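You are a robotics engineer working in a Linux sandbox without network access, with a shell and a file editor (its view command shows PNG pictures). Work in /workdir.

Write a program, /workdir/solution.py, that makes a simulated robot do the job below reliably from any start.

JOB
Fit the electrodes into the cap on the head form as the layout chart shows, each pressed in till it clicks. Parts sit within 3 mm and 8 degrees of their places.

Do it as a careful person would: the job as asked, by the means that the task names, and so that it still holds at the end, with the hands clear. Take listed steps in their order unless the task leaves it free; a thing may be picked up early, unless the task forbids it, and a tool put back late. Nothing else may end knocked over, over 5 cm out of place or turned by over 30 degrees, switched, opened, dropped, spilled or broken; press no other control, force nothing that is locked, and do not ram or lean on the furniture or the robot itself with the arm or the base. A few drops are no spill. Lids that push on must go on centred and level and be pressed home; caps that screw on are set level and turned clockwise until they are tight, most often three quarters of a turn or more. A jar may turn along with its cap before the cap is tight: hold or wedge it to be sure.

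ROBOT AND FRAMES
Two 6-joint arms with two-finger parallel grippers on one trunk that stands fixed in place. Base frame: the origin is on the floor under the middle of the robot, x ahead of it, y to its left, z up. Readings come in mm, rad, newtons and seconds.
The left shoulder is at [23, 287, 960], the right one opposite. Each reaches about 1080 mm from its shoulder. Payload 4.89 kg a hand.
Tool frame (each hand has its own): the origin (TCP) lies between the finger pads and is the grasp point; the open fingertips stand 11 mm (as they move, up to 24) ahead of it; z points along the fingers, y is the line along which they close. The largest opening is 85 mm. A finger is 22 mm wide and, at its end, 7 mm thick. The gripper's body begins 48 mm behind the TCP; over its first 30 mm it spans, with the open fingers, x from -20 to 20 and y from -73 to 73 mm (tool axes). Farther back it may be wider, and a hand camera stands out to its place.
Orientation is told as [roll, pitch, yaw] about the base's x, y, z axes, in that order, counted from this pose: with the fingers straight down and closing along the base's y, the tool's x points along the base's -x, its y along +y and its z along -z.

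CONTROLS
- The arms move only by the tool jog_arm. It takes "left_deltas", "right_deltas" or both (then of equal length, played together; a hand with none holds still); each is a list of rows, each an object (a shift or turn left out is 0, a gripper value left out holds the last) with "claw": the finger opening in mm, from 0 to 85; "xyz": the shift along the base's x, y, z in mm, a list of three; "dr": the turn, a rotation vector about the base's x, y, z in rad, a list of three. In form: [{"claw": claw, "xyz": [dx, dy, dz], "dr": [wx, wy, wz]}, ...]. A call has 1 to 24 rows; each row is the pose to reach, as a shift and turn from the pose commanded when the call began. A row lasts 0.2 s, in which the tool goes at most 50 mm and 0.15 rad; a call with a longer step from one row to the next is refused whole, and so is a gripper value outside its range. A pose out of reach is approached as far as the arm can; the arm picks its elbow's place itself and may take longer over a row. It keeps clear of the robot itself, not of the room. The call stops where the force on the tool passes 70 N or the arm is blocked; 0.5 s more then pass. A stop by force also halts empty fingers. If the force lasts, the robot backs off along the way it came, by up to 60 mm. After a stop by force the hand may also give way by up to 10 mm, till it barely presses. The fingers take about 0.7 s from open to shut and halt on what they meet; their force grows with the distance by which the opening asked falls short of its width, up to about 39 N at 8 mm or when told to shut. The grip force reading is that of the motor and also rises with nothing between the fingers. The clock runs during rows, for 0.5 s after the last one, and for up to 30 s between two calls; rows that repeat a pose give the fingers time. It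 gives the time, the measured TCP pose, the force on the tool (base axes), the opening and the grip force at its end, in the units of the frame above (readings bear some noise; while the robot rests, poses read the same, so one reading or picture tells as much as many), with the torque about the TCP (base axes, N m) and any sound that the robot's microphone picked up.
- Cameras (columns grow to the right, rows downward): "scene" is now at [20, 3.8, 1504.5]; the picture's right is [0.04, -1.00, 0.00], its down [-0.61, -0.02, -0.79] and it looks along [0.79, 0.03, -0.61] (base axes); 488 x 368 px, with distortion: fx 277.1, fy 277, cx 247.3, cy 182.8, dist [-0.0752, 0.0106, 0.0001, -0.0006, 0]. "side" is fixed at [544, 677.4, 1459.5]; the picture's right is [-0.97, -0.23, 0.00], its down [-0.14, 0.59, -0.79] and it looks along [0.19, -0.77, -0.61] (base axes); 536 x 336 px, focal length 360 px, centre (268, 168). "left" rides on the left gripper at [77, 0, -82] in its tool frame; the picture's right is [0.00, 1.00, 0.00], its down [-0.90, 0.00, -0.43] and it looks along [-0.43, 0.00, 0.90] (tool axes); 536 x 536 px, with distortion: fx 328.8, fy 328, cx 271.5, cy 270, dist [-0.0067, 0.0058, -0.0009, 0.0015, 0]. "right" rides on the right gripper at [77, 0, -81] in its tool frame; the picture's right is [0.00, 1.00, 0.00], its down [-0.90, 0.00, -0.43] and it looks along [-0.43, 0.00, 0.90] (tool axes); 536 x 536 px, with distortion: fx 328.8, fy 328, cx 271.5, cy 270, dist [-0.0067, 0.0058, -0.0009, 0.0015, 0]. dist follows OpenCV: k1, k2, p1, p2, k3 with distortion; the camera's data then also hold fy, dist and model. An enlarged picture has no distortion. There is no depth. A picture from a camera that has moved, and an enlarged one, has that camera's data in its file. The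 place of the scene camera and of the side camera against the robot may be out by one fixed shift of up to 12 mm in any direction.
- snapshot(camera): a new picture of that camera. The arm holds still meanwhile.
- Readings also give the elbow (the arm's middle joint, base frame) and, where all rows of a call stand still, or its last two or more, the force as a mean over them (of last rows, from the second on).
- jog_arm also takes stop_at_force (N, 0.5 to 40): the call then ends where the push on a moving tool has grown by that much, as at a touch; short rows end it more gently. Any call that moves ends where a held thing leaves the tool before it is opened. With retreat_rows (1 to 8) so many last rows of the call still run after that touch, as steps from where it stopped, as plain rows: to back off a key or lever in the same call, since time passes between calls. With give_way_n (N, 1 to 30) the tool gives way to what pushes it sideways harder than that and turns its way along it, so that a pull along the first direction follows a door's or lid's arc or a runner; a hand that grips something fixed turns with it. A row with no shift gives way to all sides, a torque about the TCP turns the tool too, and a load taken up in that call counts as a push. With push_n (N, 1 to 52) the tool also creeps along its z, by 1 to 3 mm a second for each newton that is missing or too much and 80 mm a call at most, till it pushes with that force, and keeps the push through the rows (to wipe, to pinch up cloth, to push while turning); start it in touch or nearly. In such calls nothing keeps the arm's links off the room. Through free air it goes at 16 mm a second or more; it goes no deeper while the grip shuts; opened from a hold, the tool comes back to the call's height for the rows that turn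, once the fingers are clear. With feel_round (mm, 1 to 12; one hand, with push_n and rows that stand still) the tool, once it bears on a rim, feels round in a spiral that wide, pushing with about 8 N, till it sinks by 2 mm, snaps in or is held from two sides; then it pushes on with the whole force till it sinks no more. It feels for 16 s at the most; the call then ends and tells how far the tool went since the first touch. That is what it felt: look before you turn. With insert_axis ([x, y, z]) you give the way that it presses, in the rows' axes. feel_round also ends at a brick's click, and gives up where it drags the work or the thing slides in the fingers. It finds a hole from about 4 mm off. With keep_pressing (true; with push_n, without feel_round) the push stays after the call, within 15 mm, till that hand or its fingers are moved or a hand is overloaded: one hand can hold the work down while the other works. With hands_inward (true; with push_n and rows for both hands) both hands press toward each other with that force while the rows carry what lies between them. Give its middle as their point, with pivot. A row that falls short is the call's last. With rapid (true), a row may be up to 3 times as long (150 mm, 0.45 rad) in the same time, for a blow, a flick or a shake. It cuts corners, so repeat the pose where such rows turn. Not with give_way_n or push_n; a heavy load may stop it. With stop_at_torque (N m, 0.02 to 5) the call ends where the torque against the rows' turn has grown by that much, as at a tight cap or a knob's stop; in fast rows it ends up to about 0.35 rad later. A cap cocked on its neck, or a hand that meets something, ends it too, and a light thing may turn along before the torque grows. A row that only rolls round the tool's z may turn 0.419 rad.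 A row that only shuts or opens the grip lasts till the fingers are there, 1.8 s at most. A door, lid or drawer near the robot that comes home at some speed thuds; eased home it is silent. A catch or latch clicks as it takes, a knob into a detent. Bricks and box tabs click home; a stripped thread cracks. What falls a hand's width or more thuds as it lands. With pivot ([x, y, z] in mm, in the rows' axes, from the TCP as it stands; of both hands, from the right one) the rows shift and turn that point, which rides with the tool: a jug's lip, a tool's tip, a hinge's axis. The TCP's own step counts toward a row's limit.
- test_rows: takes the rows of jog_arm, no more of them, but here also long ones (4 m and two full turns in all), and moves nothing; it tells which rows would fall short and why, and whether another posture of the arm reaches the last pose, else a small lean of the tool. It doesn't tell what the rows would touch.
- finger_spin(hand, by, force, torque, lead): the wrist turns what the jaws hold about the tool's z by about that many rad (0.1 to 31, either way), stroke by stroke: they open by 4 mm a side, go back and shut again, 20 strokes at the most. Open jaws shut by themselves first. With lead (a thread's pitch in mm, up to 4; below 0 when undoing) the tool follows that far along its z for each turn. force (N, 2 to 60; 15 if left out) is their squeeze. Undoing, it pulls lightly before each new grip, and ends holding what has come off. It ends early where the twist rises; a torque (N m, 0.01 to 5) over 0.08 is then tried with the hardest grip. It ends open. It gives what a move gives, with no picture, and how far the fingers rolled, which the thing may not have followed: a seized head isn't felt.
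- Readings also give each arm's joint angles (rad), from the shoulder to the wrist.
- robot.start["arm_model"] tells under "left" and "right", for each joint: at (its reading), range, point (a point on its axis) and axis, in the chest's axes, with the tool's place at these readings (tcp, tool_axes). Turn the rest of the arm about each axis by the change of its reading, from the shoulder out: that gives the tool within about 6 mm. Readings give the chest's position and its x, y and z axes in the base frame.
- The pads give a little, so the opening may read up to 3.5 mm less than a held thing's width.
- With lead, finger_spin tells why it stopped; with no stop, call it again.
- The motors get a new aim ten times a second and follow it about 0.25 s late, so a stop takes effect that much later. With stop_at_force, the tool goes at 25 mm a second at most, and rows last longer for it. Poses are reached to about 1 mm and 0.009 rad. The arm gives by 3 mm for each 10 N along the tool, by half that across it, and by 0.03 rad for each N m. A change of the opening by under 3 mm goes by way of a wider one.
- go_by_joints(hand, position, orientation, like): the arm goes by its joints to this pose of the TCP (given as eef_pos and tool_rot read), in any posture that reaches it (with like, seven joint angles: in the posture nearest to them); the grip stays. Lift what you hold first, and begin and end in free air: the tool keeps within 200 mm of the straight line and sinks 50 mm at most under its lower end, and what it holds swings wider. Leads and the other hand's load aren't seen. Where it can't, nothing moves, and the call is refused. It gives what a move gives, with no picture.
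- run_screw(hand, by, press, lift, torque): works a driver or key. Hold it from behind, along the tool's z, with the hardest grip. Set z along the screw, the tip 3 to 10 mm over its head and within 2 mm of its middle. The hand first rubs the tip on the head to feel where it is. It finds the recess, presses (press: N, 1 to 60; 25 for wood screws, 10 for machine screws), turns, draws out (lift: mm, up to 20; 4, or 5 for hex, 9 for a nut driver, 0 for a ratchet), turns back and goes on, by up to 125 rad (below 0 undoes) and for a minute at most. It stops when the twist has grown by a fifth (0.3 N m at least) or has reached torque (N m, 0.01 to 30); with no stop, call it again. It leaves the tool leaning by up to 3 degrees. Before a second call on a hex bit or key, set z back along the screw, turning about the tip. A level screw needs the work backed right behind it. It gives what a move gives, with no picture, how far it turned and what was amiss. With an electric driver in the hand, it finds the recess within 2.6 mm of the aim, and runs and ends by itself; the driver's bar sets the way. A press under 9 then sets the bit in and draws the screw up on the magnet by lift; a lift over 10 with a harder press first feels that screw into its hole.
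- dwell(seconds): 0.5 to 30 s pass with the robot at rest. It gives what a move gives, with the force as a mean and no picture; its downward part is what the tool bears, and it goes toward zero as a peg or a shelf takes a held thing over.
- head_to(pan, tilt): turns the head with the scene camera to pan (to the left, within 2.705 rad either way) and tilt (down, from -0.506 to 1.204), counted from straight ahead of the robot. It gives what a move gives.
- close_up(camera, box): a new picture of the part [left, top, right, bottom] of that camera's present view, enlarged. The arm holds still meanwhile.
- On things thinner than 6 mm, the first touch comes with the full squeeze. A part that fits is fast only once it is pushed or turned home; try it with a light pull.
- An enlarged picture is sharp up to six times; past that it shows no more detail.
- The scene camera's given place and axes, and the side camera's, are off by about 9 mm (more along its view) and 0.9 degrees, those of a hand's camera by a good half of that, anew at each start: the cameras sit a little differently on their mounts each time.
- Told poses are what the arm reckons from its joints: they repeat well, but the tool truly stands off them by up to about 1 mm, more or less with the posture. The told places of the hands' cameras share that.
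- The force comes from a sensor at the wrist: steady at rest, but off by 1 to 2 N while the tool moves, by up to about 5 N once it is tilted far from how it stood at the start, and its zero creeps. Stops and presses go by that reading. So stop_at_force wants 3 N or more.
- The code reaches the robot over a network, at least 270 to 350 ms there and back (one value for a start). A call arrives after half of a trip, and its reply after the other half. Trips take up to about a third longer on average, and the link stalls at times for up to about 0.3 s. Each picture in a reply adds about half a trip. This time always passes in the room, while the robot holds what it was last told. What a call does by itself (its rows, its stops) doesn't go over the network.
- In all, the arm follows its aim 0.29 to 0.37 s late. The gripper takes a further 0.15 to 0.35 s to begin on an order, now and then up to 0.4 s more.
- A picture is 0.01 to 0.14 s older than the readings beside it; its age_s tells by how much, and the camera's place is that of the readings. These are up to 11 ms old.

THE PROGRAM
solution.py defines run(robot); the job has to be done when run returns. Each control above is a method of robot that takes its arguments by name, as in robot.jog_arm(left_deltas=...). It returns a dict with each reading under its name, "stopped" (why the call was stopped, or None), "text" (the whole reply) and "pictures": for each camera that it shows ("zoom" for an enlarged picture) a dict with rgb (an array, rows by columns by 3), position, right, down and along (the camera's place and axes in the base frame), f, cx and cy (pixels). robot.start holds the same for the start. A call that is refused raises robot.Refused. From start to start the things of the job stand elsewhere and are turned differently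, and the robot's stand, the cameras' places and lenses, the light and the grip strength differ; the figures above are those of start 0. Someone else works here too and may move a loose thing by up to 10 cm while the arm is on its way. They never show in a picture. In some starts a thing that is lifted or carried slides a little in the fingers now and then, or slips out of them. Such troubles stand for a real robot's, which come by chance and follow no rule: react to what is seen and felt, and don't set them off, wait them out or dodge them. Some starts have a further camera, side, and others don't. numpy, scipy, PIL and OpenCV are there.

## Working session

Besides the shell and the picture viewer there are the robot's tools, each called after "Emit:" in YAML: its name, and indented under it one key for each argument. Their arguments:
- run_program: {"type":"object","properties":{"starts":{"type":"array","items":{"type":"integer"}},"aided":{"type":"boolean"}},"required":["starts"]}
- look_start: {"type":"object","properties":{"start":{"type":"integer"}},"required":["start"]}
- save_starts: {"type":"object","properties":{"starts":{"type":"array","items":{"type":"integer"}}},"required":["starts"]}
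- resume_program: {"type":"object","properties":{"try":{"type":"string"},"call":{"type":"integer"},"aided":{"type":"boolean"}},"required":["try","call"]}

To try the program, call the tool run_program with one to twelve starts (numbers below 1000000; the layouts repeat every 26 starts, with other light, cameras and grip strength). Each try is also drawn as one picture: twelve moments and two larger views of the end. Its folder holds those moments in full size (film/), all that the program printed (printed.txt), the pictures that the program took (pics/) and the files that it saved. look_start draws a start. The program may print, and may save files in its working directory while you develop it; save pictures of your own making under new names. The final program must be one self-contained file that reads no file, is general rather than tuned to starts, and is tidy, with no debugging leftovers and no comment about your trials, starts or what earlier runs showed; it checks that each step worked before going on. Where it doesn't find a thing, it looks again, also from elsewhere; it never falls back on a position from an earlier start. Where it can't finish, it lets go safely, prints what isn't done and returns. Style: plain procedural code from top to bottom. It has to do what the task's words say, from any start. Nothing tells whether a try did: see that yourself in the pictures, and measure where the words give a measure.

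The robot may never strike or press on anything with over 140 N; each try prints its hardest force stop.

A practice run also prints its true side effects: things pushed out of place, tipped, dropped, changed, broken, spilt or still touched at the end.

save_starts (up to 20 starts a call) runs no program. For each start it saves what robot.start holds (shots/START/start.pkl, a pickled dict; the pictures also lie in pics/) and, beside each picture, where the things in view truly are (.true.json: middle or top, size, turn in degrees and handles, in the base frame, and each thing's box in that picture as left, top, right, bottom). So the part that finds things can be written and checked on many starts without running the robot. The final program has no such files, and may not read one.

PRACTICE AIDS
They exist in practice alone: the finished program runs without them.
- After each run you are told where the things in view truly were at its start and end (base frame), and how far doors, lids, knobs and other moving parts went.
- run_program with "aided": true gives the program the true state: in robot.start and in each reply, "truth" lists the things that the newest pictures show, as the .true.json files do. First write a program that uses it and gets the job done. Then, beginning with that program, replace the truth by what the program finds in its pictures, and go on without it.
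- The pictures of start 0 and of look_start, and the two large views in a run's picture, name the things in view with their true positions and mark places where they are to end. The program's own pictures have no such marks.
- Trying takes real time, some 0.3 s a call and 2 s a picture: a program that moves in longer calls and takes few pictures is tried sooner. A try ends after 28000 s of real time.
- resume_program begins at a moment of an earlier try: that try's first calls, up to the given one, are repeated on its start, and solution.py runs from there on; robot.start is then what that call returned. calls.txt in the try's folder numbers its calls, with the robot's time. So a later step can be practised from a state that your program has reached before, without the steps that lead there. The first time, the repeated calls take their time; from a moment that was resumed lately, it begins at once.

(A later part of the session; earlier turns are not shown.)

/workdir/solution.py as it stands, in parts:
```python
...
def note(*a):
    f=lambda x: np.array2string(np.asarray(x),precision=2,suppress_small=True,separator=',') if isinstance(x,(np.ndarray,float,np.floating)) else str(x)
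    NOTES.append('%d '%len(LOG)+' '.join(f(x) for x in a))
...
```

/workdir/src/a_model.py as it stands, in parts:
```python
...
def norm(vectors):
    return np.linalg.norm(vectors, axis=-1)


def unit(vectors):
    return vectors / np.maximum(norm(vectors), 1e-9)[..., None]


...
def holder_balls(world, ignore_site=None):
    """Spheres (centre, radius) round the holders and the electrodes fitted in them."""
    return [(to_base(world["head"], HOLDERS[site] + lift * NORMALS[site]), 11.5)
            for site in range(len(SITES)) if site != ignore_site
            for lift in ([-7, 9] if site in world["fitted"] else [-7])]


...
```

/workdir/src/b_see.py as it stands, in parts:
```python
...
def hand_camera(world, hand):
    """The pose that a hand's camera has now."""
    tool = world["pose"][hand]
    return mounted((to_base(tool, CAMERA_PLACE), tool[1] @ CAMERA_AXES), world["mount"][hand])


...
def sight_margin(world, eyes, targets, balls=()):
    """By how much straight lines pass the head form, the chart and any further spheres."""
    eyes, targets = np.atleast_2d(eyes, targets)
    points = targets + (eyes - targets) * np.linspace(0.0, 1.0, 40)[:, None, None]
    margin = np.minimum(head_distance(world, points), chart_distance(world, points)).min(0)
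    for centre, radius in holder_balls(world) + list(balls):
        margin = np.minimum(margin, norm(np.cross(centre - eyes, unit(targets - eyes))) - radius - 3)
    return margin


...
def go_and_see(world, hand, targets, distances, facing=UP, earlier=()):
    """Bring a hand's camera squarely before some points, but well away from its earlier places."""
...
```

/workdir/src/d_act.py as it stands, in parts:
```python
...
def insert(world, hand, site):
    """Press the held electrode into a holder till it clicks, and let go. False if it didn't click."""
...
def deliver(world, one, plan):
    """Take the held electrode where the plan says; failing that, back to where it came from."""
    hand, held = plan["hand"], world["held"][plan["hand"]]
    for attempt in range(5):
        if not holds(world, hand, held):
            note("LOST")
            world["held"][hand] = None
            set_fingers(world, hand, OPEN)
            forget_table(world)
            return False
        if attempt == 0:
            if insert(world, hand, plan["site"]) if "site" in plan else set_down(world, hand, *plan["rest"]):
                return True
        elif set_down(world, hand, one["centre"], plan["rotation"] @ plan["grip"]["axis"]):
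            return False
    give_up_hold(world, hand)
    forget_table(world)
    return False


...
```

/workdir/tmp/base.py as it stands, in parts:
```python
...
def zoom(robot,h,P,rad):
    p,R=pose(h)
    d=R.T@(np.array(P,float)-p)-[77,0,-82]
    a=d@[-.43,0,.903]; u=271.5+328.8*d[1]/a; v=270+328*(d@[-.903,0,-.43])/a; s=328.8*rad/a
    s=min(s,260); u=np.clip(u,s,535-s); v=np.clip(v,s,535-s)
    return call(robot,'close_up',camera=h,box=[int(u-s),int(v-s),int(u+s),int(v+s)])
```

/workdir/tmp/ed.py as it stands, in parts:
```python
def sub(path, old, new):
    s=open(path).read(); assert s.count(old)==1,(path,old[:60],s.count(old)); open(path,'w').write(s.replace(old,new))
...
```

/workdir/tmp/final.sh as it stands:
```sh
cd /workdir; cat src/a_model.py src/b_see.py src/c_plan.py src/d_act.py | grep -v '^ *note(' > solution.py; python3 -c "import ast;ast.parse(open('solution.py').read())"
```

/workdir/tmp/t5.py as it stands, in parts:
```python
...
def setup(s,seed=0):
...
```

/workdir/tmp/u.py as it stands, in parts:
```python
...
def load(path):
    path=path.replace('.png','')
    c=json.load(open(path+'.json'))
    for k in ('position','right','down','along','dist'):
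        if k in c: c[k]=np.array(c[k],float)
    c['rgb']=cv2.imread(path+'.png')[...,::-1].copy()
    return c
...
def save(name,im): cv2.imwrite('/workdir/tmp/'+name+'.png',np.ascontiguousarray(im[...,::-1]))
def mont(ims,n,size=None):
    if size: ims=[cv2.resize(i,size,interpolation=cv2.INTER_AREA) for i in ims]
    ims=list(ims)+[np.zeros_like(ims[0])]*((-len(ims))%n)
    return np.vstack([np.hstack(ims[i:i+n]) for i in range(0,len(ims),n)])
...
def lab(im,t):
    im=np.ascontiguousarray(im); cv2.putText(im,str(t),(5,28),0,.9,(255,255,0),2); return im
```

```bash
cd /workdir && sh tmp/final.sh && diff tmp/final_019.py solution.py; awk 'length>112' solution.py; grep -c "note(" solution.py; cp solution.py tmp/final_026.py; rm -rf tmp/src_026; cp -r src tmp/src_026
```

```text
281a282,289
> def inland(world, hand, postures):
>     """How far inside the table's edge the held electrode is, as far as that matters."""
>     if world["held"][hand] is None:
>         return np.zeros(len(postures))
>     positions, rotations, _ = from_postures(hand, postures)
>     return np.minimum(world["inland"][map_cells(positions + rotations @ world["held"][hand]["centre"])], 100)
> 
> 
283c291,294
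<     """A short, clear path to a posture, and the clearance along it; None if there is none."""
---
>     """A short, clear path to a posture, and the clearance along it; None if there is none.
> 
>     What is held is kept over the table, if any path allows that.
>     """
289c300
<     def clear(postures):
---
>     def clear(postures, leeway):
291c302,303
<         return gaps(postures) > np.minimum(needed.min(1), 20)
---
>         over = inland(world, hand, postures) > least_inland - leeway
>         return over & (gaps(postures) > np.minimum(needed.min(1), 20))
293,294c305,306
<     at_ends = gaps(ends)
<     for count in (0, 120, 400, 700):
---
>     at_ends, least_inland = gaps(ends), inland(world, hand, ends).min()
>     for count, leeway in ((0, 12), (120, 12), (400, 25), (700, np.inf)):
296c308
<         corners = np.vstack([ends, corners[clear(corners)]])
---
>         corners = np.vstack([ends, corners[clear(corners, leeway)]])
307c319
<                 if not clear(path[-1]).all():
---
>                 if not clear(path[-1], leeway).all():
895a908,910
>     outline = cv2.convexHull(cv2.findNonZero(despeckle(world["free"], 21)))
>     top = cv2.fillConvexPoly(np.zeros(MAP_SHAPE, np.uint8), outline, 1)
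>     world["inland"] = distance_transform_edt(top) * MAP_CELL
914c929
<     seen = []
---
>     seen, known = [], [one["centre"] for one in world["loose"]]
917c932,934
<             centre = at_height(view, middle, world["table"] + 17)
---
>             heights = (place[2] for place in known
>                        if norm(project(view, place) - middle) < 8 * pixels_per_mm(view, place))
>             centre = at_height(view, middle, next(heights, world["table"] + 17))
920c937
<                 seen.append({"colour": colour, "centre": centre, "axis": UP})
---
>                 seen.append({"colour": colour, "centre": centre})
1189,1190c1206,1210
<     """What to do with an electrode: fit it, stand it up, lay it handily or just get it into the open."""
<     centre, axis = one["centre"], one["axis"]
---
>     """What to do with an electrode: fit it, stand it up, lay it handily or just get it into the open.
> 
>     One that lies and has given trouble is moved in a plainer way, even if it might be stood up.
>     """
>     centre, axis, tries = one["centre"], one["axis"], one["tries"]
1195,1198c1215,1218
<     if plan is None and axis[2] <= 0.5:
<         plan = plan_transfer(world, centre, axis, LAYING_GRIPS, round_about(UP, 8), BODY_RADIUS)
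<     if plan is None and axis[2] < 0.96 and one["tries"]:
<         plan = plan_transfer(world, centre, UP, ROUGH_GRIPS, [UP], rest_height(axis))
---
>     if axis[2] <= 0.5 and (plan is None or tries >= 2):
>         plan = plan_transfer(world, centre, axis, LAYING_GRIPS, round_about(UP, 8), BODY_RADIUS) or plan
>     if axis[2] < 0.96 and tries >= (3 if plan else 1):
>         plan = plan_transfer(world, centre, UP, ROUGH_GRIPS, [UP], rest_height(axis)) or plan
1288,1289c1308,1309
<     centre = min((new["centre"] for new in alike), key=lambda new: norm(new - one["centre"]), default=None)
<     if centre is None or norm(centre - one["centre"]) > 30:
---
>     found = min(alike, key=lambda new: norm(new["centre"] - one["centre"]), default=None)
>     if found is None or norm(found["centre"] - one["centre"]) > 30:
1291a1312
>     centre = found["centre"]
1297c1318,1321
<     return pose and {**one, "centre": pose[0], "axis": pose[1]}
---
>     if not pose:
>         return None
>     found["centre"] = pose[0]
>     return {**one, "centre": pose[0], "axis": pose[1]}
1366c1390
<     world["loose"].append({"colour": held["colour"], "centre": centre, "axis": UP})
---
>     world["loose"].append({"colour": held["colour"], "centre": centre})
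1473,1474c1497,1498
<             "free": np.zeros(MAP_SHAPE, bool), "room": np.zeros(MAP_SHAPE), "unseen": [],
<             "layout": {}, "fitted": [], "loose": [], "failed_ways": []}
---
>             "free": np.zeros(MAP_SHAPE, bool), "room": np.zeros(MAP_SHAPE), "inland": np.zeros(MAP_SHAPE),
>             "unseen": [], "layout": {}, "fitted": [], "loose": [], "failed_ways": []}
0
```

Emit:
run_program:
  starts: [73,74,75,76,77,78,79,80,81,82,83,85]

```text
start 73: the program ran to its end; ended at 898 s after 403 calls; force stops 0; side effects: none; picture: runs/026_start73/film.png
truly, at the start (base frame, mm): cap electrode middle [659.0, 37.0, 734.0], turned 169.0 degrees; cap electrode middle [770.0, -369.0, 734.0], turned -103.0 degrees; cap electrode middle [777.0, -148.0, 734.0], turned 147.0 degrees; cap electrode middle [713.0, -211.0, 734.0], turned 132.0 degrees; cap electrode middle [955.0, -407.0, 734.0], turned 51.0 degrees; cap electrode middle [698.0, -429.0, 734.0], turned -161.0 degrees; cap electrode middle [834.0, -472.0, 734.0], turned -149.0 degrees; cap electrode middle [858.0, -116.0, 734.0], turned -79.0 degrees; cap electrode middle [969.0, -89.0, 734.0], turned -36.0 degrees; cap electrode middle [907.0, -121.0, 734.0], turned -178.0 degrees; cap electrode middle [710.0, -317.0, 734.0], turned 29.0 degrees
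truly, at the end (base frame, mm): cap electrode middle [750.0, -230.0, 935.0], turned 133.0 degrees; cap electrode middle [785.0, -230.0, 951.0], turned 29.0 degrees; cap electrode middle [825.0, -230.0, 957.0], turned 177.0 degrees; cap electrode middle [790.0, -297.0, 923.0], turned 24.0 degrees; cap electrode middle [860.0, -297.0, 923.0], turned 19.0 degrees; cap electrode middle [825.0, -299.0, 928.0], turned 172.0 degrees; cap electrode middle [825.0, -267.0, 949.0], turned -131.0 degrees; cap electrode middle [825.0, -161.0, 928.0], turned -6.0 degrees; cap electrode middle [790.0, -163.0, 923.0], turned 27.0 degrees; cap electrode middle [825.0, -193.0, 949.0], turned -170.0 degrees; cap electrode middle [860.0, -163.0, 923.0], turned 171.0 degrees
truly, parts that move: white mailer front wall turns from 90 (shut) to 0 (open) degrees: 0 at the start, 0 to 0 on the way, 0 at the end; white mailer right front ear turns from 90 (shut) to 0 (open) degrees: -0 at the start, -0 to -0 on the way, -0 at the end; white mailer right inner wall turns from 90 (shut) to 0 (open) degrees: 0 at the start, 0 to 0 on the way, 0 at the end; electrode box catch turns from 0 (shut) to 90 (open) degrees: 0 at the start, 0 to 0 on the way, 0 at the end; white mailer right wall top turns from 90 (shut) to 0 (open) degrees: 0 at the start, 0 to 0 on the way, 0 at the end; white mailer right outer wall turns from 90 (shut) to 0 (open) degrees: -0 at the start, -0 to -0 on the way, -0 at the end; white mailer right back ear turns from 90 (shut) to 0 (open) degrees: 0 at the start, 0 to 0 on the way, 0 at the end; white mailer left front ear turns from 90 (shut) to 0 (open) degrees: -0 at the start, -0 to -0 on the way, -0 at the end
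All 11 electrodes are fitted and have clicked.

start 74: the program ran to its end; ended at 843 s after 363 calls; force stops 0; side effects: none; picture: runs/026_start74/film.png
truly, at the start (base frame, mm): cap electrode middle [883.0, 111.0, 734.0], turned 135.0 degrees; cap electrode middle [591.0, -223.0, 734.0], turned 76.0 degrees; cap electrode middle [725.0, -199.0, 734.0], turned 170.0 degrees; cap electrode middle [843.0, -196.0, 734.0], turned 170.0 degrees; cap electrode middle [648.0, -21.0, 734.0], turned 144.0 degrees; cap electrode middle [589.0, 39.0, 734.0], turned -82.0 degrees; cap electrode middle [587.0, -39.0, 734.0], turned -66.0 degrees; cap electrode middle [656.0, -170.0, 734.0], turned 170.0 degrees; cap electrode middle [689.0, 205.0, 734.0], turned 18.0 degrees; cap electrode middle [581.0, -100.0, 734.0], turned -87.0 degrees; cap electrode middle [717.0, 22.0, 734.0], turned 93.0 degrees; white mailer right inner wall middle [679.0, 414.0, 721.0], turned to 0.0 degrees (shut 90.0, open 0.0); white mailer right wall top middle [679.0, 442.0, 721.0], turned to 0.0 degrees (shut 90.0, open 0.0); white mailer right outer wall middle [679.0, 471.0, 721.0], turned to -0.0 degrees (shut 90.0, open 0.0); white mailer right front ear middle [602.0, 477.0, 721.0], turned to -0.0 degrees (shut 90.0, open 0.0); white mailer right back ear middle [756.0, 477.0, 721.0], turned to 0.0 degrees (shut 90.0, open 0.0)
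truly, at the end (base frame, mm): cap electrode middle [700.0, -80.0, 935.0], turned 129.0 degrees; cap electrode middle [735.0, -80.0, 951.0], turned 115.0 degrees; cap electrode middle [775.0, -80.0, 957.0], turned 170.0 degrees; cap electrode middle [775.0, -149.0, 928.0], turned 64.0 degrees; cap electrode middle [740.0, -147.0, 923.0], turned 143.0 degrees; cap electrode middle [775.0, -117.0, 949.0], turned -20.0 degrees; cap electrode middle [810.0, -147.0, 923.0], turned -136.0 degrees; cap electrode middle [775.0, -11.0, 928.0], turned 174.0 degrees; cap electrode middle [740.0, -13.0, 923.0], turned -1.0 degrees; cap electrode middle [810.0, -13.0, 923.0], turned -11.0 degrees; cap electrode middle [775.0, -43.0, 949.0], turned -139.0 degrees
truly, parts that move: white mailer right inner wall turns from 90 (shut) to 0 (open) degrees: 0 at the start, 0 to 0 on the way, 0 at the end; white mailer right wall top turns from 90 (shut) to 0 (open) degrees: 0 at the start, 0 to 0 on the way, 0 at the end; white mailer right outer wall turns from 90 (shut) to 0 (open) degrees: -0 at the start, -0 to -0 on the way, -0 at the end; white mailer right front ear turns from 90 (shut) to 0 (open) degrees: -0 at the start, -0 to -0 on the way, -0 at the end; white mailer right back ear turns from 90 (shut) to 0 (open) degrees: 0 at the start, 0 to 0 on the way, 0 at the end; white mailer right lid wing turns from 90 (shut) to 0 (open) degrees: 0 at the start, 0 to 0 on the way, 0 at the end; electrode box catch turns from 0 (shut) to 90 (open) degrees: 0 at the start, 0 to 0 on the way, 0 at the end; electrode box lid turns from 0 (shut) to 105 (open) degrees: -0 at the start, -0 to -0 on the way, -0 at the end
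All 11 electrodes are fitted and have clicked.

start 75: the program ran to its end; ended at 738 s after 321 calls; force stops 0; side effects: none; picture: runs/026_start75/film.png
truly, at the start (base frame, mm): cap electrode middle [702.0, -179.0, 734.0], turned 69.0 degrees; cap electrode middle [572.0, -319.0, 734.0], turned 94.0 degrees; cap electrode middle [593.0, -95.0, 734.0], turned -3.0 degrees; cap electrode middle [694.0, -330.0, 734.0], turned -54.0 degrees; cap electrode middle [636.0, -37.0, 734.0], turned -57.0 degrees; cap electrode middle [581.0, -224.0, 734.0], turned 65.0 degrees; cap electrode middle [566.0, -268.0, 734.0], turned 33.0 degrees; cap electrode middle [840.0, 52.0, 734.0], turned 107.0 degrees; cap electrode middle [725.0, 43.0, 734.0], turned -116.0 degrees; cap electrode middle [596.0, -143.0, 734.0], turned 103.0 degrees; cap electrode middle [679.0, 238.0, 734.0], turned -58.0 degrees
truly, at the end (base frame, mm): cap electrode middle [700.0, -80.0, 935.0], turned 55.0 degrees; cap electrode middle [735.0, -80.0, 951.0], turned -145.0 degrees; cap electrode middle [775.0, -80.0, 957.0], turned 6.0 degrees; cap electrode middle [740.0, -147.0, 923.0], turned 35.0 degrees; cap electrode middle [775.0, -117.0, 949.0], turned -149.0 degrees; cap electrode middle [810.0, -147.0, 923.0], turned 9.0 degrees; cap electrode middle [775.0, -149.0, 928.0], turned 43.0 degrees; cap electrode middle [775.0, -43.0, 949.0], turned 7.0 degrees; cap electrode middle [775.0, -11.0, 928.0], turned 2.0 degrees; cap electrode middle [810.0, -13.0, 923.0], turned 168.0 degrees; cap electrode middle [740.0, -13.0, 923.0], turned -68.0 degrees
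truly, parts that move: white mailer right inner wall turns from 90 (shut) to 0 (open) degrees: 0 at the start, 0 to 0 on the way, 0 at the end; white mailer right wall top turns from 90 (shut) to 0 (open) degrees: 0 at the start, 0 to 0 on the way, 0 at the end; white mailer right back ear turns from 90 (shut) to 0 (open) degrees: 0 at the start, 0 to 0 on the way, 0 at the end; white mailer right lid wing turns from 90 (shut) to 0 (open) degrees: 0 at the start, 0 to 0 on the way, 0 at the end; white mailer right outer wall turns from 90 (shut) to 0 (open) degrees: -0 at the start, -0 to -0 on the way, -0 at the end; electrode box catch turns from 0 (shut) to 90 (open) degrees: 0 at the start, 0 to 0 on the way, 0 at the end; electrode box lid turns from 0 (shut) to 105 (open) degrees: -0 at the start, -0 to -0 on the way, -0 at the end; white mailer right front ear turns from 90 (shut) to 0 (open) degrees: -0 at the start, -0 to -0 on the way, -0 at the end
All 11 electrodes are fitted and have clicked.

start 76: the program ran to its end; ended at 912 s after 412 calls; force stops 0; side effects: none; picture: runs/026_start76/film.png
truly, at the start (base frame, mm): cap electrode middle [876.0, 100.0, 734.0], turned -163.0 degrees; cap electrode middle [646.0, 117.0, 734.0], turned 72.0 degrees; cap electrode middle [737.0, 76.0, 734.0], turned -100.0 degrees; cap electrode middle [612.0, -116.0, 734.0], turned -174.0 degrees; cap electrode middle [671.0, 58.0, 734.0], turned -5.0 degrees; cap electrode middle [671.0, -42.0, 734.0], turned -121.0 degrees; cap electrode middle [928.0, -218.0, 734.0], turned 12.0 degrees; cap electrode middle [699.0, 10.0, 734.0], turned -134.0 degrees; cap electrode middle [895.0, 175.0, 734.0], turned 47.0 degrees; cap electrode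 middle [621.0, -11.0, 734.0], turned 123.0 degrees; cap electrode middle [795.0, -142.0, 734.0], turned 16.0 degrees
truly, at the end (base frame, mm): cap electrode middle [750.0, -30.0, 935.0], turned -100.0 degrees; cap electrode middle [785.0, -30.0, 951.0], turned -101.0 degrees; cap electrode middle [825.0, -30.0, 957.0], turned -101.0 degrees; cap electrode middle [790.0, -97.0, 923.0], turned 157.0 degrees; cap electrode middle [825.0, -67.0, 949.0], turned 74.0 degrees; cap electrode middle [825.0, -99.0, 928.0], turned -173.0 degrees; cap electrode middle [860.0, -97.0, 923.0], turned -16.0 degrees; cap electrode middle [825.0, 7.0, 949.0], turned -32.0 degrees; cap electrode middle [860.0, 37.0, 923.0], turned 95.0 degrees; cap electrode middle [825.0, 39.0, 928.0], turned 144.0 degrees; cap electrode middle [790.0, 37.0, 923.0], turned -18.0 degrees
truly, parts that move: white mailer right inner wall turns from 90 (shut) to 0 (open) degrees: 0 at the start, 0 to 0 on the way, 0 at the end; white mailer right wall top turns from 90 (shut) to 0 (open) degrees: 0 at the start, 0 to 0 on the way, 0 at the end; white mailer right back ear turns from 90 (shut) to 0 (open) degrees: 0 at the start, 0 to 0 on the way, 0 at the end; white mailer right outer wall turns from 90 (shut) to 0 (open) degrees: -0 at the start, -0 to -0 on the way, -0 at the end; electrode box catch turns from 0 (shut) to 90 (open) degrees: 0 at the start, 0 to 0 on the way, 0 at the end; white mailer right lid wing turns from 90 (shut) to 0 (open) degrees: 0 at the start, 0 to 0 on the way, 0 at the end; electrode box lid turns from 0 (shut) to 105 (open) degrees: -0 at the start, -0 to -0 on the way, -0 at the end; stapler arm turns from 0 (shut) to 9 (open) degrees: -0 at the start, -0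 to -0 on the way, -0 at the end
All 11 electrodes are fitted and have clicked.

start 77: the program ran to its end; ended at 902 s after 389 calls; force stops 0; side effects: none; picture: runs/026_start77/film.png
truly, at the start (base frame, mm): cap electrode middle [805.0, 4.0, 734.0], turned -43.0 degrees; cap electrode middle [569.0, -389.0, 734.0], turned -69.0 degrees; cap electrode middle [689.0, -120.0, 734.0], turned 72.0 degrees; cap electrode middle [558.0, -437.0, 734.0], turned -7.0 degrees; cap electrode middle [552.0, -328.0, 734.0], turned 35.0 degrees; cap electrode middle [586.0, -269.0, 734.0], turned -7.0 degrees; cap electrode middle [590.0, -180.0, 734.0], turned -2.0 degrees; cap electrode middle [626.0, -344.0, 734.0], turned 161.0 degrees; cap electrode middle [523.0, -266.0, 734.0], turned 150.0 degrees; cap electrode middle [818.0, -298.0, 734.0], turned 4.0 degrees; cap electrode middle [788.0, -79.0, 734.0], turned 9.0 degrees
truly, at the end (base frame, mm): cap electrode middle [650.0, -230.0, 935.0], turned -37.0 degrees; cap electrode middle [685.0, -230.0, 951.0], turned -70.0 degrees; cap electrode middle [725.0, -230.0, 957.0], turned 172.0 degrees; cap electrode middle [725.0, -298.0, 928.0], turned 66.0 degrees; cap electrode middle [760.0, -297.0, 923.0], turned 17.0 degrees; cap electrode middle [725.0, -267.0, 949.0], turned -76.0 degrees; cap electrode middle [690.0, -297.0, 923.0], turned -21.0 degrees; cap electrode middle [725.0, -192.0, 949.0], turned -122.0 degrees; cap electrode middle [690.0, -163.0, 923.0], turned -31.0 degrees; cap electrode middle [725.0, -161.0, 928.0], turned -36.0 degrees; cap electrode middle [760.0, -163.0, 923.0], turned -27.0 degrees
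truly, parts that move: white mailer front wall turns from 90 (shut) to 0 (open) degrees: 0 at the start, 0 to 0 on the way, 0 at the end; white mailer right inner wall turns from 90 (shut) to 0 (open) degrees: 0 at the start, 0 to 0 on the way, 0 at the end; white mailer right wall top turns from 90 (shut) to 0 (open) degrees: 0 at the start, 0 to 0 on the way, 0 at the end; white mailer right back ear turns from 90 (shut) to 0 (open) degrees: 0 at the start, 0 to 0 on the way, 0 at the end; electrode box catch turns from 0 (shut) to 90 (open) degrees: 0 at the start, 0 to 0 on the way, 0 at the end; white mailer right outer wall turns from 90 (shut) to 0 (open) degrees: -0 at the start, -0 to -0 on the way, -0 at the end; electrode box lid turns from 0 (shut) to 105 (open) degrees: -0 at the start, -0 to -0 on the way, -0 at the end; white mailer right lid wing turns from 90 (shut) to 0 (open) degrees: 0 at the start, 0 to 0 on the way, 0 at the end
All 11 electrodes are fitted and have clicked.

start 78: the program ran to its end; ended at 799 s after 352 calls; force stops 0; side effects: none; picture: runs/026_start78/film.png
truly, at the start (base frame, mm): cap electrode middle [695.0, -34.0, 734.0], turned -45.0 degrees; cap electrode middle [900.0, -172.0, 734.0], turned 95.0 degrees; cap electrode middle [651.0, -29.0, 734.0], turned -134.0 degrees; cap electrode middle [745.0, -164.0, 734.0], turned 142.0 degrees; cap electrode middle [626.0, -155.0, 734.0], turned -22.0 degrees; cap electrode middle [727.0, 108.0, 734.0], turned -174.0 degrees; cap electrode middle [623.0, -233.0, 734.0], turned -8.0 degrees; cap electrode middle [911.0, 122.0, 734.0], turned 47.0 degrees; cap electrode middle [682.0, 237.0, 728.0], turned 36.0 degrees; cap electrode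 middle [888.0, 229.0, 734.0], turned -70.0 degrees; cap electrode middle [721.0, 57.0, 734.0], turned 142.0 degrees
truly, at the end (base frame, mm): cap electrode middle [750.0, -30.0, 935.0], turned 94.0 degrees; cap electrode middle [785.0, -30.0, 951.0], turned 95.0 degrees; cap electrode middle [825.0, -30.0, 957.0], turned -64.0 degrees; cap electrode middle [825.0, -67.0, 949.0], turned -26.0 degrees; cap electrode middle [860.0, -97.0, 923.0], turned -71.0 degrees; cap electrode middle [790.0, -97.0, 923.0], turned -43.0 degrees; cap electrode middle [825.0, -99.0, 928.0], turned -6.0 degrees; cap electrode middle [860.0, 37.0, 923.0], turned 128.0 degrees; cap electrode middle [790.0, 37.0, 923.0], turned 178.0 degrees; cap electrode middle [825.0, 39.0, 928.0], turned -75.0 degrees; cap electrode middle [825.0, 7.0, 949.0], turned -150.0 degrees
truly, parts that move: white mailer right inner wall turns from 90 (shut) to 0 (open) degrees: 0 at the start, 0 to 0 on the way, 0 at the end; white mailer right wall top turns from 90 (shut) to 0 (open) degrees: 0 at the start, 0 to 0 on the way, 0 at the end; white mailer right back ear turns from 90 (shut) to 0 (open) degrees: 0 at the start, 0 to 0 on the way, 0 at the end; white mailer right outer wall turns from 90 (shut) to 0 (open) degrees: -0 at the start, -0 to -0 on the way, -0 at the end; electrode box catch turns from 0 (shut) to 90 (open) degrees: 0 at the start, 0 to 0 on the way, 0 at the end; white mailer right lid wing turns from 90 (shut) to 0 (open) degrees: 0 at the start, 0 to 0 on the way, 0 at the end; electrode box lid turns from 0 (shut) to 105 (open) degrees: -0 at the start, -0 to -0 on the way, -0 at the end; white mailer right front ear turns from 90 (shut) to 0 (open) degrees: -0 at the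 start, -0 to -0 on the way, -0 at the end
All 11 electrodes are fitted and have clicked.

start 79: the program ran to its end; ended at 752 s after 332 calls; force stops 0; side effects: none; picture: runs/026_start79/film.png
truly, at the start (base frame, mm): cap electrode middle [846.0, 214.0, 734.0], turned -129.0 degrees; cap electrode middle [882.0, 13.0, 734.0], turned 179.0 degrees; cap electrode middle [732.0, 275.0, 734.0], turned 67.0 degrees; cap electrode middle [659.0, -115.0, 734.0], turned 84.0 degrees; cap electrode middle [703.0, 51.0, 734.0], turned -27.0 degrees; cap electrode middle [844.0, 45.0, 734.0], turned 36.0 degrees; cap electrode middle [758.0, -210.0, 734.0], turned -41.0 degrees; cap electrode middle [784.0, 38.0, 734.0], turned 11.0 degrees; cap electrode middle [587.0, 76.0, 734.0], turned 90.0 degrees; cap electrode middle [631.0, -64.0, 734.0], turned 84.0 degrees; cap electrode middle [844.0, 134.0, 734.0], turned -79.0 degrees
truly, at the end (base frame, mm): cap electrode middle [700.0, -80.0, 935.0], turned -125.0 degrees; cap electrode middle [735.0, -80.0, 951.0], turned -140.0 degrees; cap electrode middle [775.0, -80.0, 957.0], turned 17.0 degrees; cap electrode middle [775.0, -149.0, 928.0], turned 18.0 degrees; cap electrode middle [740.0, -147.0, 923.0], turned 31.0 degrees; cap electrode middle [775.0, -117.0, 949.0], turned 43.0 degrees; cap electrode middle [810.0, -147.0, 923.0], turned -166.0 degrees; cap electrode middle [740.0, -13.0, 923.0], turned 40.0 degrees; cap electrode middle [775.0, -43.0, 949.0], turned 132.0 degrees; cap electrode middle [775.0, -11.0, 928.0], turned 97.0 degrees; cap electrode middle [810.0, -13.0, 923.0], turned -57.0 degrees
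truly, parts that move: white mailer right inner wall turns from 90 (shut) to 0 (open) degrees: 0 at the start, 0 to 0 on the way, 0 at the end; white mailer right back ear turns from 90 (shut) to 0 (open) degrees: 0 at the start, 0 to 0 on the way, 0 at the end; white mailer right wall top turns from 90 (shut) to 0 (open) degrees: 0 at the start, 0 to 0 on the way, 0 at the end; white mailer right lid wing turns from 90 (shut) to 0 (open) degrees: 0 at the start, 0 to 0 on the way, 0 at the end; electrode box catch turns from 0 (shut) to 90 (open) degrees: 0 at the start, 0 to 0 on the way, 0 at the end; white mailer right outer wall turns from 90 (shut) to 0 (open) degrees: -0 at the start, -0 to -0 on the way, -0 at the end; electrode box lid turns from 0 (shut) to 105 (open) degrees: -0 at the start, -0 to -0 on the way, -0 at the end; white mailer right front ear turns from 90 (shut) to 0 (open) degrees: -0 at the start, -0 to -0 on the way, -0 at the end
All 11 electrodes are fitted and have clicked.

start 80: the program ran to its end; ended at 847 s after 365 calls; force stops 0; side effects: none; picture: runs/026_start80/film.png
truly, at the start (base frame, mm): cap electrode middle [716.0, 255.0, 734.0], turned -53.0 degrees; cap electrode middle [598.0, -22.0, 734.0], turned 10.0 degrees; cap electrode middle [714.0, 36.0, 734.0], turned 111.0 degrees; cap electrode middle [641.0, -288.0, 734.0], turned -34.0 degrees; cap electrode middle [590.0, -251.0, 734.0], turned 48.0 degrees; cap electrode middle [875.0, -306.0, 734.0], turned 83.0 degrees; cap electrode middle [608.0, -155.0, 734.0], turned -158.0 degrees; cap electrode middle [690.0, -23.0, 734.0], turned -58.0 degrees; cap electrode middle [653.0, 163.0, 734.0], turned 71.0 degrees; cap electrode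 middle [654.0, 18.0, 734.0], turned -162.0 degrees; cap electrode middle [664.0, -175.0, 734.0], turned -38.0 degrees
truly, at the end (base frame, mm): cap electrode middle [700.0, -80.0, 935.0], turned -68.0 degrees; cap electrode middle [735.0, -80.0, 951.0], turned 41.0 degrees; cap electrode middle [775.0, -80.0, 957.0], turned 121.0 degrees; cap electrode middle [775.0, -117.0, 949.0], turned 34.0 degrees; cap electrode middle [810.0, -147.0, 923.0], turned 32.0 degrees; cap electrode middle [775.0, -149.0, 928.0], turned 143.0 degrees; cap electrode middle [740.0, -147.0, 923.0], turned -35.0 degrees; cap electrode middle [740.0, -13.0, 923.0], turned 21.0 degrees; cap electrode middle [775.0, -11.0, 928.0], turned 151.0 degrees; cap electrode middle [810.0, -13.0, 923.0], turned -174.0 degrees; cap electrode middle [775.0, -43.0, 949.0], turned -26.0 degrees
truly, parts that move: white mailer right inner wall turns from 90 (shut) to 0 (open) degrees: 0 at the start, 0 to 0 on the way, 0 at the end; white mailer right wall top turns from 90 (shut) to 0 (open) degrees: 0 at the start, 0 to 0 on the way, 0 at the end; white mailer right outer wall turns from 90 (shut) to 0 (open) degrees: -0 at the start, -0 to -0 on the way, -0 at the end; white mailer right back ear turns from 90 (shut) to 0 (open) degrees: 0 at the start, 0 to 0 on the way, 0 at the end; white mailer right front ear turns from 90 (shut) to 0 (open) degrees: -0 at the start, -0 to -0 on the way, -0 at the end; electrode box lid turns from 0 (shut) to 105 (open) degrees: -0 at the start, -0 to -0 on the way, -0 at the end; electrode box catch turns from 0 (shut) to 90 (open) degrees: 0 at the start, 0 to 0 on the way, 0 at the end; stapler arm turns from 0 (shut) to 9 (open) degrees: -0 at the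 start, -0 to -0 on the way, -0 at the end
All 11 electrodes are fitted and have clicked.

start 81: the program ran to its end; ended at 766 s after 320 calls; force stops 0; side effects: none; picture: runs/026_start81/film.png
truly, at the start (base frame, mm): cap electrode middle [591.0, -72.0, 734.0], turned 2.0 degrees; cap electrode middle [920.0, -243.0, 734.0], turned -98.0 degrees; cap electrode middle [577.0, -182.0, 734.0], turned -110.0 degrees; cap electrode middle [783.0, 50.0, 734.0], turned -121.0 degrees; cap electrode middle [684.0, -159.0, 734.0], turned -77.0 degrees; cap electrode middle [626.0, -140.0, 734.0], turned 164.0 degrees; cap electrode middle [642.0, -59.0, 734.0], turned -8.0 degrees; cap electrode middle [693.0, 217.0, 734.0], turned -17.0 degrees; cap electrode middle [627.0, -192.0, 734.0], turned -103.0 degrees; cap electrode middle [603.0, 14.0, 734.0], turned -118.0 degrees; cap electrode middle [839.0, 69.0, 734.0], turned -17.0 degrees
truly, at the end (base frame, mm): cap electrode middle [700.0, -80.0, 935.0], turned -32.0 degrees; cap electrode middle [735.0, -80.0, 951.0], turned -118.0 degrees; cap electrode middle [775.0, -80.0, 957.0], turned -139.0 degrees; cap electrode middle [740.0, -147.0, 923.0], turned -41.0 degrees; cap electrode middle [775.0, -149.0, 928.0], turned -147.0 degrees; cap electrode middle [810.0, -147.0, 923.0], turned 74.0 degrees; cap electrode middle [775.0, -117.0, 949.0], turned -46.0 degrees; cap electrode middle [740.0, -13.0, 923.0], turned -25.0 degrees; cap electrode middle [775.0, -11.0, 928.0], turned -80.0 degrees; cap electrode middle [810.0, -13.0, 923.0], turned -78.0 degrees; cap electrode middle [775.0, -43.0, 949.0], turned -108.0 degrees
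truly, parts that move: white mailer right inner wall turns from 90 (shut) to 0 (open) degrees: 0 at the start, 0 to 0 on the way, 0 at the end; white mailer right wall top turns from 90 (shut) to 0 (open) degrees: 0 at the start, 0 to 0 on the way, 0 at the end; white mailer right back ear turns from 90 (shut) to 0 (open) degrees: 0 at the start, 0 to 0 on the way, 0 at the end; white mailer right outer wall turns from 90 (shut) to 0 (open) degrees: -0 at the start, -0 to -0 on the way, -0 at the end; white mailer right lid wing turns from 90 (shut) to 0 (open) degrees: 0 at the start, 0 to 0 on the way, 0 at the end; electrode box catch turns from 0 (shut) to 90 (open) degrees: 0 at the start, 0 to 0 on the way, 0 at the end; white mailer right front ear turns from 90 (shut) to 0 (open) degrees: -0 at the start, -0 to -0 on the way, -0 at the end; electrode box lid turns from 0 (shut) to 105 (open) degrees: -0 at the start, -0 to -0 on the way, -0 at the end
All 11 electrodes are fitted and have clicked.

start 82: the program ran to its end; ended at 775 s after 326 calls; force stops 0; side effects: none; picture: runs/026_start82/film.png
truly, at the start (base frame, mm): cap electrode middle [735.0, 240.0, 734.0], turned 69.0 degrees; cap electrode middle [395.0, 29.0, 734.0], turned -27.0 degrees; cap electrode middle [586.0, -145.0, 734.0], turned 76.0 degrees; cap electrode middle [470.0, -22.0, 734.0], turned -3.0 degrees; cap electrode middle [594.0, 71.0, 734.0], turned -29.0 degrees; cap electrode middle [543.0, -68.0, 734.0], turned -90.0 degrees; cap electrode middle [616.0, 115.0, 734.0], turned 107.0 degrees; cap electrode middle [538.0, 27.0, 734.0], turned 121.0 degrees; cap electrode middle [502.0, 51.0, 734.0], turned -141.0 degrees; cap electrode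 middle [606.0, 233.0, 734.0], turned 55.0 degrees; cap electrode middle [817.0, 189.0, 734.0], turned -39.0 degrees
truly, at the end (base frame, mm): cap electrode middle [580.0, 14.0, 935.0], turned 8.0 degrees; cap electrode middle [605.0, -11.0, 951.0], turned -27.0 degrees; cap electrode middle [633.0, -39.0, 957.0], turned 65.0 degrees; cap electrode middle [610.0, -112.0, 923.0], turned -51.0 degrees; cap electrode middle [584.0, -87.0, 928.0], turned -18.0 degrees; cap electrode middle [560.0, -61.0, 923.0], turned 147.0 degrees; cap electrode middle [606.0, -65.0, 949.0], turned 167.0 degrees; cap electrode middle [655.0, 33.0, 923.0], turned -118.0 degrees; cap electrode middle [681.0, 9.0, 928.0], turned -143.0 degrees; cap electrode middle [659.0, -13.0, 949.0], turned 138.0 degrees; cap electrode middle [705.0, -17.0, 923.0], turned -41.0 degrees
truly, parts that move: electrode box catch turns from 0 (shut) to 90 (open) degrees: 0 at the start, 0 to 0 on the way, 0 at the end; white mailer right inner wall turns from 90 (shut) to 0 (open) degrees: 0 at the start, 0 to 0 on the way, 0 at the end; white mailer right wall top turns from 90 (shut) to 0 (open) degrees: 0 at the start, 0 to 0 on the way, 0 at the end; white mailer right back ear turns from 90 (shut) to 0 (open) degrees: 0 at the start, 0 to 0 on the way, 0 at the end; white mailer right outer wall turns from 90 (shut) to 0 (open) degrees: -0 at the start, -0 to -0 on the way, -0 at the end; white mailer right lid wing turns from 90 (shut) to 0 (open) degrees: 0 at the start, 0 to 0 on the way, 0 at the end; white mailer right front ear turns from 90 (shut) to 0 (open) degrees: -0 at the start, -0 to -0 on the way, -0 at the end; electrode box lid turns from 0 (shut) to 105 (open) degrees: -0 at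 the start, -0 to -0 on the way, -0 at the end
All 11 electrodes are fitted and have clicked.

start 83: the program ran to its end; ended at 709 s after 321 calls; force stops 0; side effects: none; picture: runs/026_start83/film.png
truly, at the start (base frame, mm): cap electrode middle [944.0, 105.0, 734.0], turned -4.0 degrees; cap electrode middle [721.0, 20.0, 734.0], turned -23.0 degrees; cap electrode middle [778.0, 310.0, 734.0], turned -28.0 degrees; cap electrode middle [890.0, -163.0, 734.0], turned -26.0 degrees; cap electrode middle [770.0, -136.0, 734.0], turned 108.0 degrees; cap electrode middle [901.0, 110.0, 734.0], turned 49.0 degrees; cap electrode middle [637.0, -136.0, 734.0], turned -132.0 degrees; cap electrode middle [693.0, 75.0, 734.0], turned -84.0 degrees; cap electrode middle [710.0, -82.0, 734.0], turned 30.0 degrees; cap electrode middle [641.0, -86.0, 734.0], turned 66.0 degrees; cap electrode middle [774.0, 230.0, 734.0], turned 99.0 degrees
truly, at the end (base frame, mm): cap electrode middle [750.0, -30.0, 935.0], turned 32.0 degrees; cap electrode middle [785.0, -30.0, 951.0], turned -14.0 degrees; cap electrode middle [825.0, -30.0, 957.0], turned -89.0 degrees; cap electrode middle [860.0, -97.0, 923.0], turned -136.0 degrees; cap electrode middle [825.0, -67.0, 949.0], turned -11.0 degrees; cap electrode middle [790.0, -97.0, 923.0], turned 97.0 degrees; cap electrode middle [825.0, -99.0, 928.0], turned 172.0 degrees; cap electrode middle [860.0, 37.0, 923.0], turned -37.0 degrees; cap electrode middle [790.0, 37.0, 923.0], turned 162.0 degrees; cap electrode middle [825.0, 7.0, 949.0], turned 25.0 degrees; cap electrode middle [825.0, 39.0, 928.0], turned -173.0 degrees
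truly, parts that move: white mailer right inner wall turns from 90 (shut) to 0 (open) degrees: 0 at the start, 0 to 0 on the way, 0 at the end; white mailer right back ear turns from 90 (shut) to 0 (open) degrees: 0 at the start, 0 to 0 on the way, 0 at the end; white mailer right lid wing turns from 90 (shut) to 0 (open) degrees: 0 at the start, 0 to 0 on the way, 0 at the end; white mailer right wall top turns from 90 (shut) to 0 (open) degrees: 0 at the start, 0 to 0 on the way, 0 at the end; electrode box catch turns from 0 (shut) to 90 (open) degrees: 0 at the start, 0 to 0 on the way, 0 at the end; electrode box lid turns from 0 (shut) to 105 (open) degrees: -0 at the start, -0 to -0 on the way, -0 at the end; white mailer right outer wall turns from 90 (shut) to 0 (open) degrees: -0 at the start, -0 to -0 on the way, -0 at the end; white mailer right front ear turns from 90 (shut) to 0 (open) degrees: -0 at the start, -0 to -0 on the way, -0 at the end
All 11 electrodes are fitted and have clicked.

start 85: the program ran to its end; ended at 863 s after 389 calls; force stops 0; side effects: none; picture: runs/026_start85/film.png
truly, at the start (base frame, mm): cap electrode middle [862.0, 198.0, 734.0], turned -52.0 degrees; cap electrode middle [707.0, -193.0, 734.0], turned 66.0 degrees; cap electrode middle [655.0, -48.0, 734.0], turned -14.0 degrees; cap electrode middle [625.0, -7.0, 734.0], turned -23.0 degrees; cap electrode middle [528.0, -87.0, 734.0], turned -176.0 degrees; cap electrode middle [666.0, 51.0, 734.0], turned 94.0 degrees; cap electrode middle [697.0, -238.0, 734.0], turned -136.0 degrees; cap electrode middle [746.0, 118.0, 734.0], turned -31.0 degrees; cap electrode middle [804.0, 202.0, 734.0], turned 147.0 degrees; cap electrode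 middle [700.0, 88.0, 734.0], turned 3.0 degrees; cap electrode middle [566.0, -61.0, 734.0], turned 123.0 degrees
truly, at the end (base frame, mm): cap electrode middle [721.0, -57.0, 935.0], turned -82.0 degrees; cap electrode middle [746.0, -82.0, 951.0], turned 104.0 degrees; cap electrode middle [774.0, -110.0, 957.0], turned -78.0 degrees; cap electrode middle [726.0, -158.0, 928.0], turned -79.0 degrees; cap electrode middle [752.0, -182.0, 923.0], turned 155.0 degrees; cap electrode middle [748.0, -136.0, 949.0], turned 89.0 degrees; cap electrode middle [702.0, -132.0, 923.0], turned 164.0 degrees; cap electrode middle [801.0, -83.0, 949.0], turned -29.0 degrees; cap electrode middle [823.0, -61.0, 928.0], turned 137.0 degrees; cap electrode middle [797.0, -37.0, 923.0], turned -34.0 degrees; cap electrode middle [847.0, -87.0, 923.0], turned -119.0 degrees
truly, parts that move: white mailer right inner wall turns from 90 (shut) to 0 (open) degrees: 0 at the start, 0 to 0 on the way, 0 at the end; electrode box lid turns from 0 (shut) to 105 (open) degrees: -0 at the start, -0 to -0 on the way, -0 at the end; electrode box catch turns from 0 (shut) to 90 (open) degrees: 0 at the start, 0 to 0 on the way, 0 at the end; white mailer right front ear turns from 90 (shut) to 0 (open) degrees: -0 at the start, -0 to -0 on the way, -0 at the end; white mailer right outer wall turns from 90 (shut) to 0 (open) degrees: -0 at the start, -0 to -0 on the way, -0 at the end; white mailer right back ear turns from 90 (shut) to 0 (open) degrees: 0 at the start, 0 to 0 on the way, 0 at the end; white mailer front wall turns from 90 (shut) to 0 (open) degrees: 0 at the start, 0 to 0 on the way, 0 at the end; white mailer right wall top turns from 90 (shut) to 0 (open) degrees: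 0 at the start, 0 to 0 on the way, 0 at the end
All 11 electrodes are fitted and have clicked.
```

```bash
cd /workdir; cat > tmp/caps.py <<'E'
import sys; sys.path.insert(0,'tmp')
from u import *
ims=[]
for d in sorted(glob.glob('runs/'+sys.argv[1]+'*'),key=lambda d:int(d.split('start')[1])):
    fs=sorted(glob.glob(d+'/pics/*zoom.png'),key=lambda f:int(os.path.basename(f).split('_')[0]))
    if not ims: ims.append(lab(cv2.resize(load(fs[3 if 0 else 1])['rgb'],(300,300),interpolation=cv2.INTER_AREA),'chart'))
    c=load(fs[-1]); up=np.array([c['right'][0],c['down'][0]]); a=np.degrees(np.arctan2(up[0],-up[1]))
    im=cv2.resize(c['rgb'],(300,300),interpolation=cv2.INTER_AREA)
    ims.append(lab(cv2.warpAffine(im,cv2.getRotationMatrix2D((150,150),a,1),(300,300)),d.split('start')[1]))
save('a',mont(ims,5))
E
python3 tmp/caps.py 026
```

```text
(no output)
```

View /workdir/tmp/a.png

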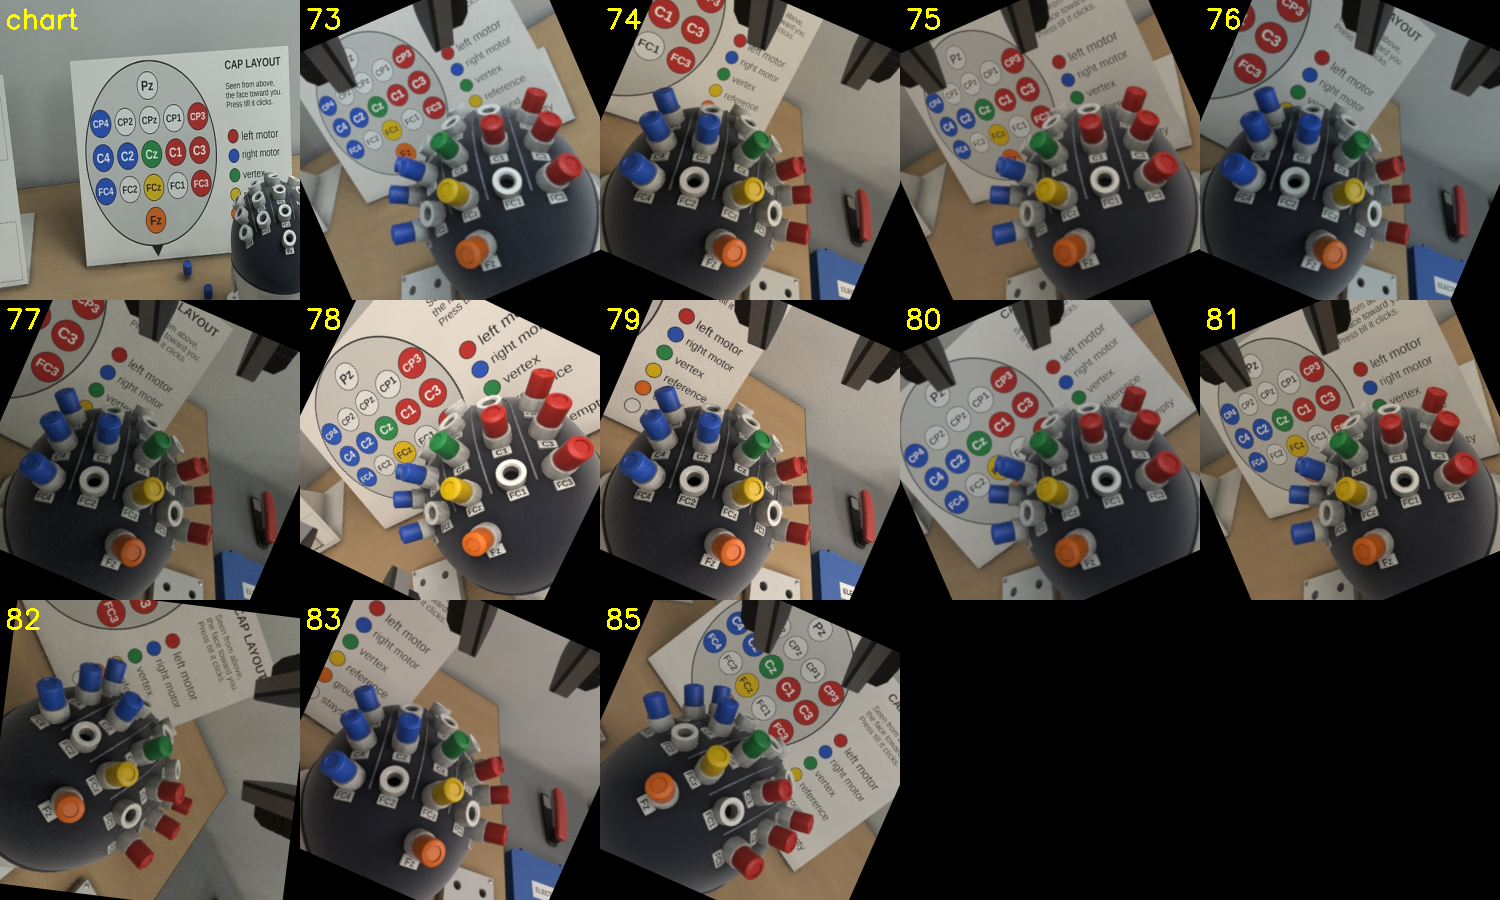

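```bash
cd /workdir && python3 - <<'E'
import sys; sys.path.insert(0,'tmp')
from ed import *
sub(B,'''    for centre, radius in holder_balls(world) + list(balls):
        margin = np.minimum(margin, norm(np.cross(centre - eyes, unit(targets - eyes))) - radius - 3)
''','''    lines = targets - eyes
    for centre, radius in holder_balls(world) + list(balls):
        nearest = np.clip(((centre - eyes) * lines).sum(1) / norm(lines) ** 2, 0, 1)
        margin = np.minimum(margin, norm(eyes + nearest[:, None] * lines - centre) - radius - 3)
''')
sub(D,'''            note("LOST")
''','''            note("LOST")
            print(f"The {hand} hand has lost its {held['colour']} electrode and looks for it again.")
''')
E
sed -i 's/hand has lost its {held\[.colour.\]} electrode and looks for it again\./hand has lost its {held['"'"'colour'"'"']} electrode; the table is searched again./' src/d_act.py; grep -n "has lost" src/d_act.py; sh tmp/build.sh
cat > tmp/t25.py <<'E'
import sys; sys.path.insert(0,'tmp'); sys.path.insert(0,'.')
import t5, numpy as np
S=t5.S
for s in range(26):
    w=t5.setup(s); w['loose']=[]; w['fitted']=[i for i,c in w['layout'].items() if c]; o=[]
    for h in S.SIDE:
        ok=S.go_and_see(w,h,w['head'][0]+45*S.UP,(250,320)); eye=S.hand_camera(w,h)[0]
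        o.append(f"{h[0]}:{np.degrees(np.arccos(S.unit(eye-w['head'][0])[2])):.0f}/{S.norm(eye-w['head'][0]):.0f}" if ok else h[0]+':NO')
    print(s,*o,end=' | ')
E
python3 tmp/t25.py
```

```text
203:            print(f"The {hand} hand has lost its {held['colour']} electrode; the table is searched again.")
0 l:0/295 r:0/295 | 1 l:0/295 r:0/295 | 2 l:0/295 r:0/295 | 3 l:0/295 r:0/295 | 4 l:0/295 r:0/295 | 5 l:0/295 r:0/295 | 6 l:19/292 r:0/295 | 7 l:0/295 r:0/295 | 8 l:0/295 r:10/294 | 9 l:0/295 r:0/295 | 10 l:0/295 r:0/295 | 11 l:0/295 r:0/295 | 12 l:0/295 r:0/295 | 13 l:0/295 r:0/295 | 14 l:0/295 r:0/295 | 15 l:10/294 r:0/295 | 16 l:0/295 r:0/295 | 17 l:0/295 r:19/292 | 18 l:0/295 r:0/295 | 19 l:0/295 r:0/295 | 20 l:10/294 r:0/295 | 21 l:10/294 r:0/295 | 22 l:0/295 r:0/295 | 23 l:0/295 r:0/295 | 24 l:0/295 r:0/295 | 25 l:10/294 r:0/295 | 
```

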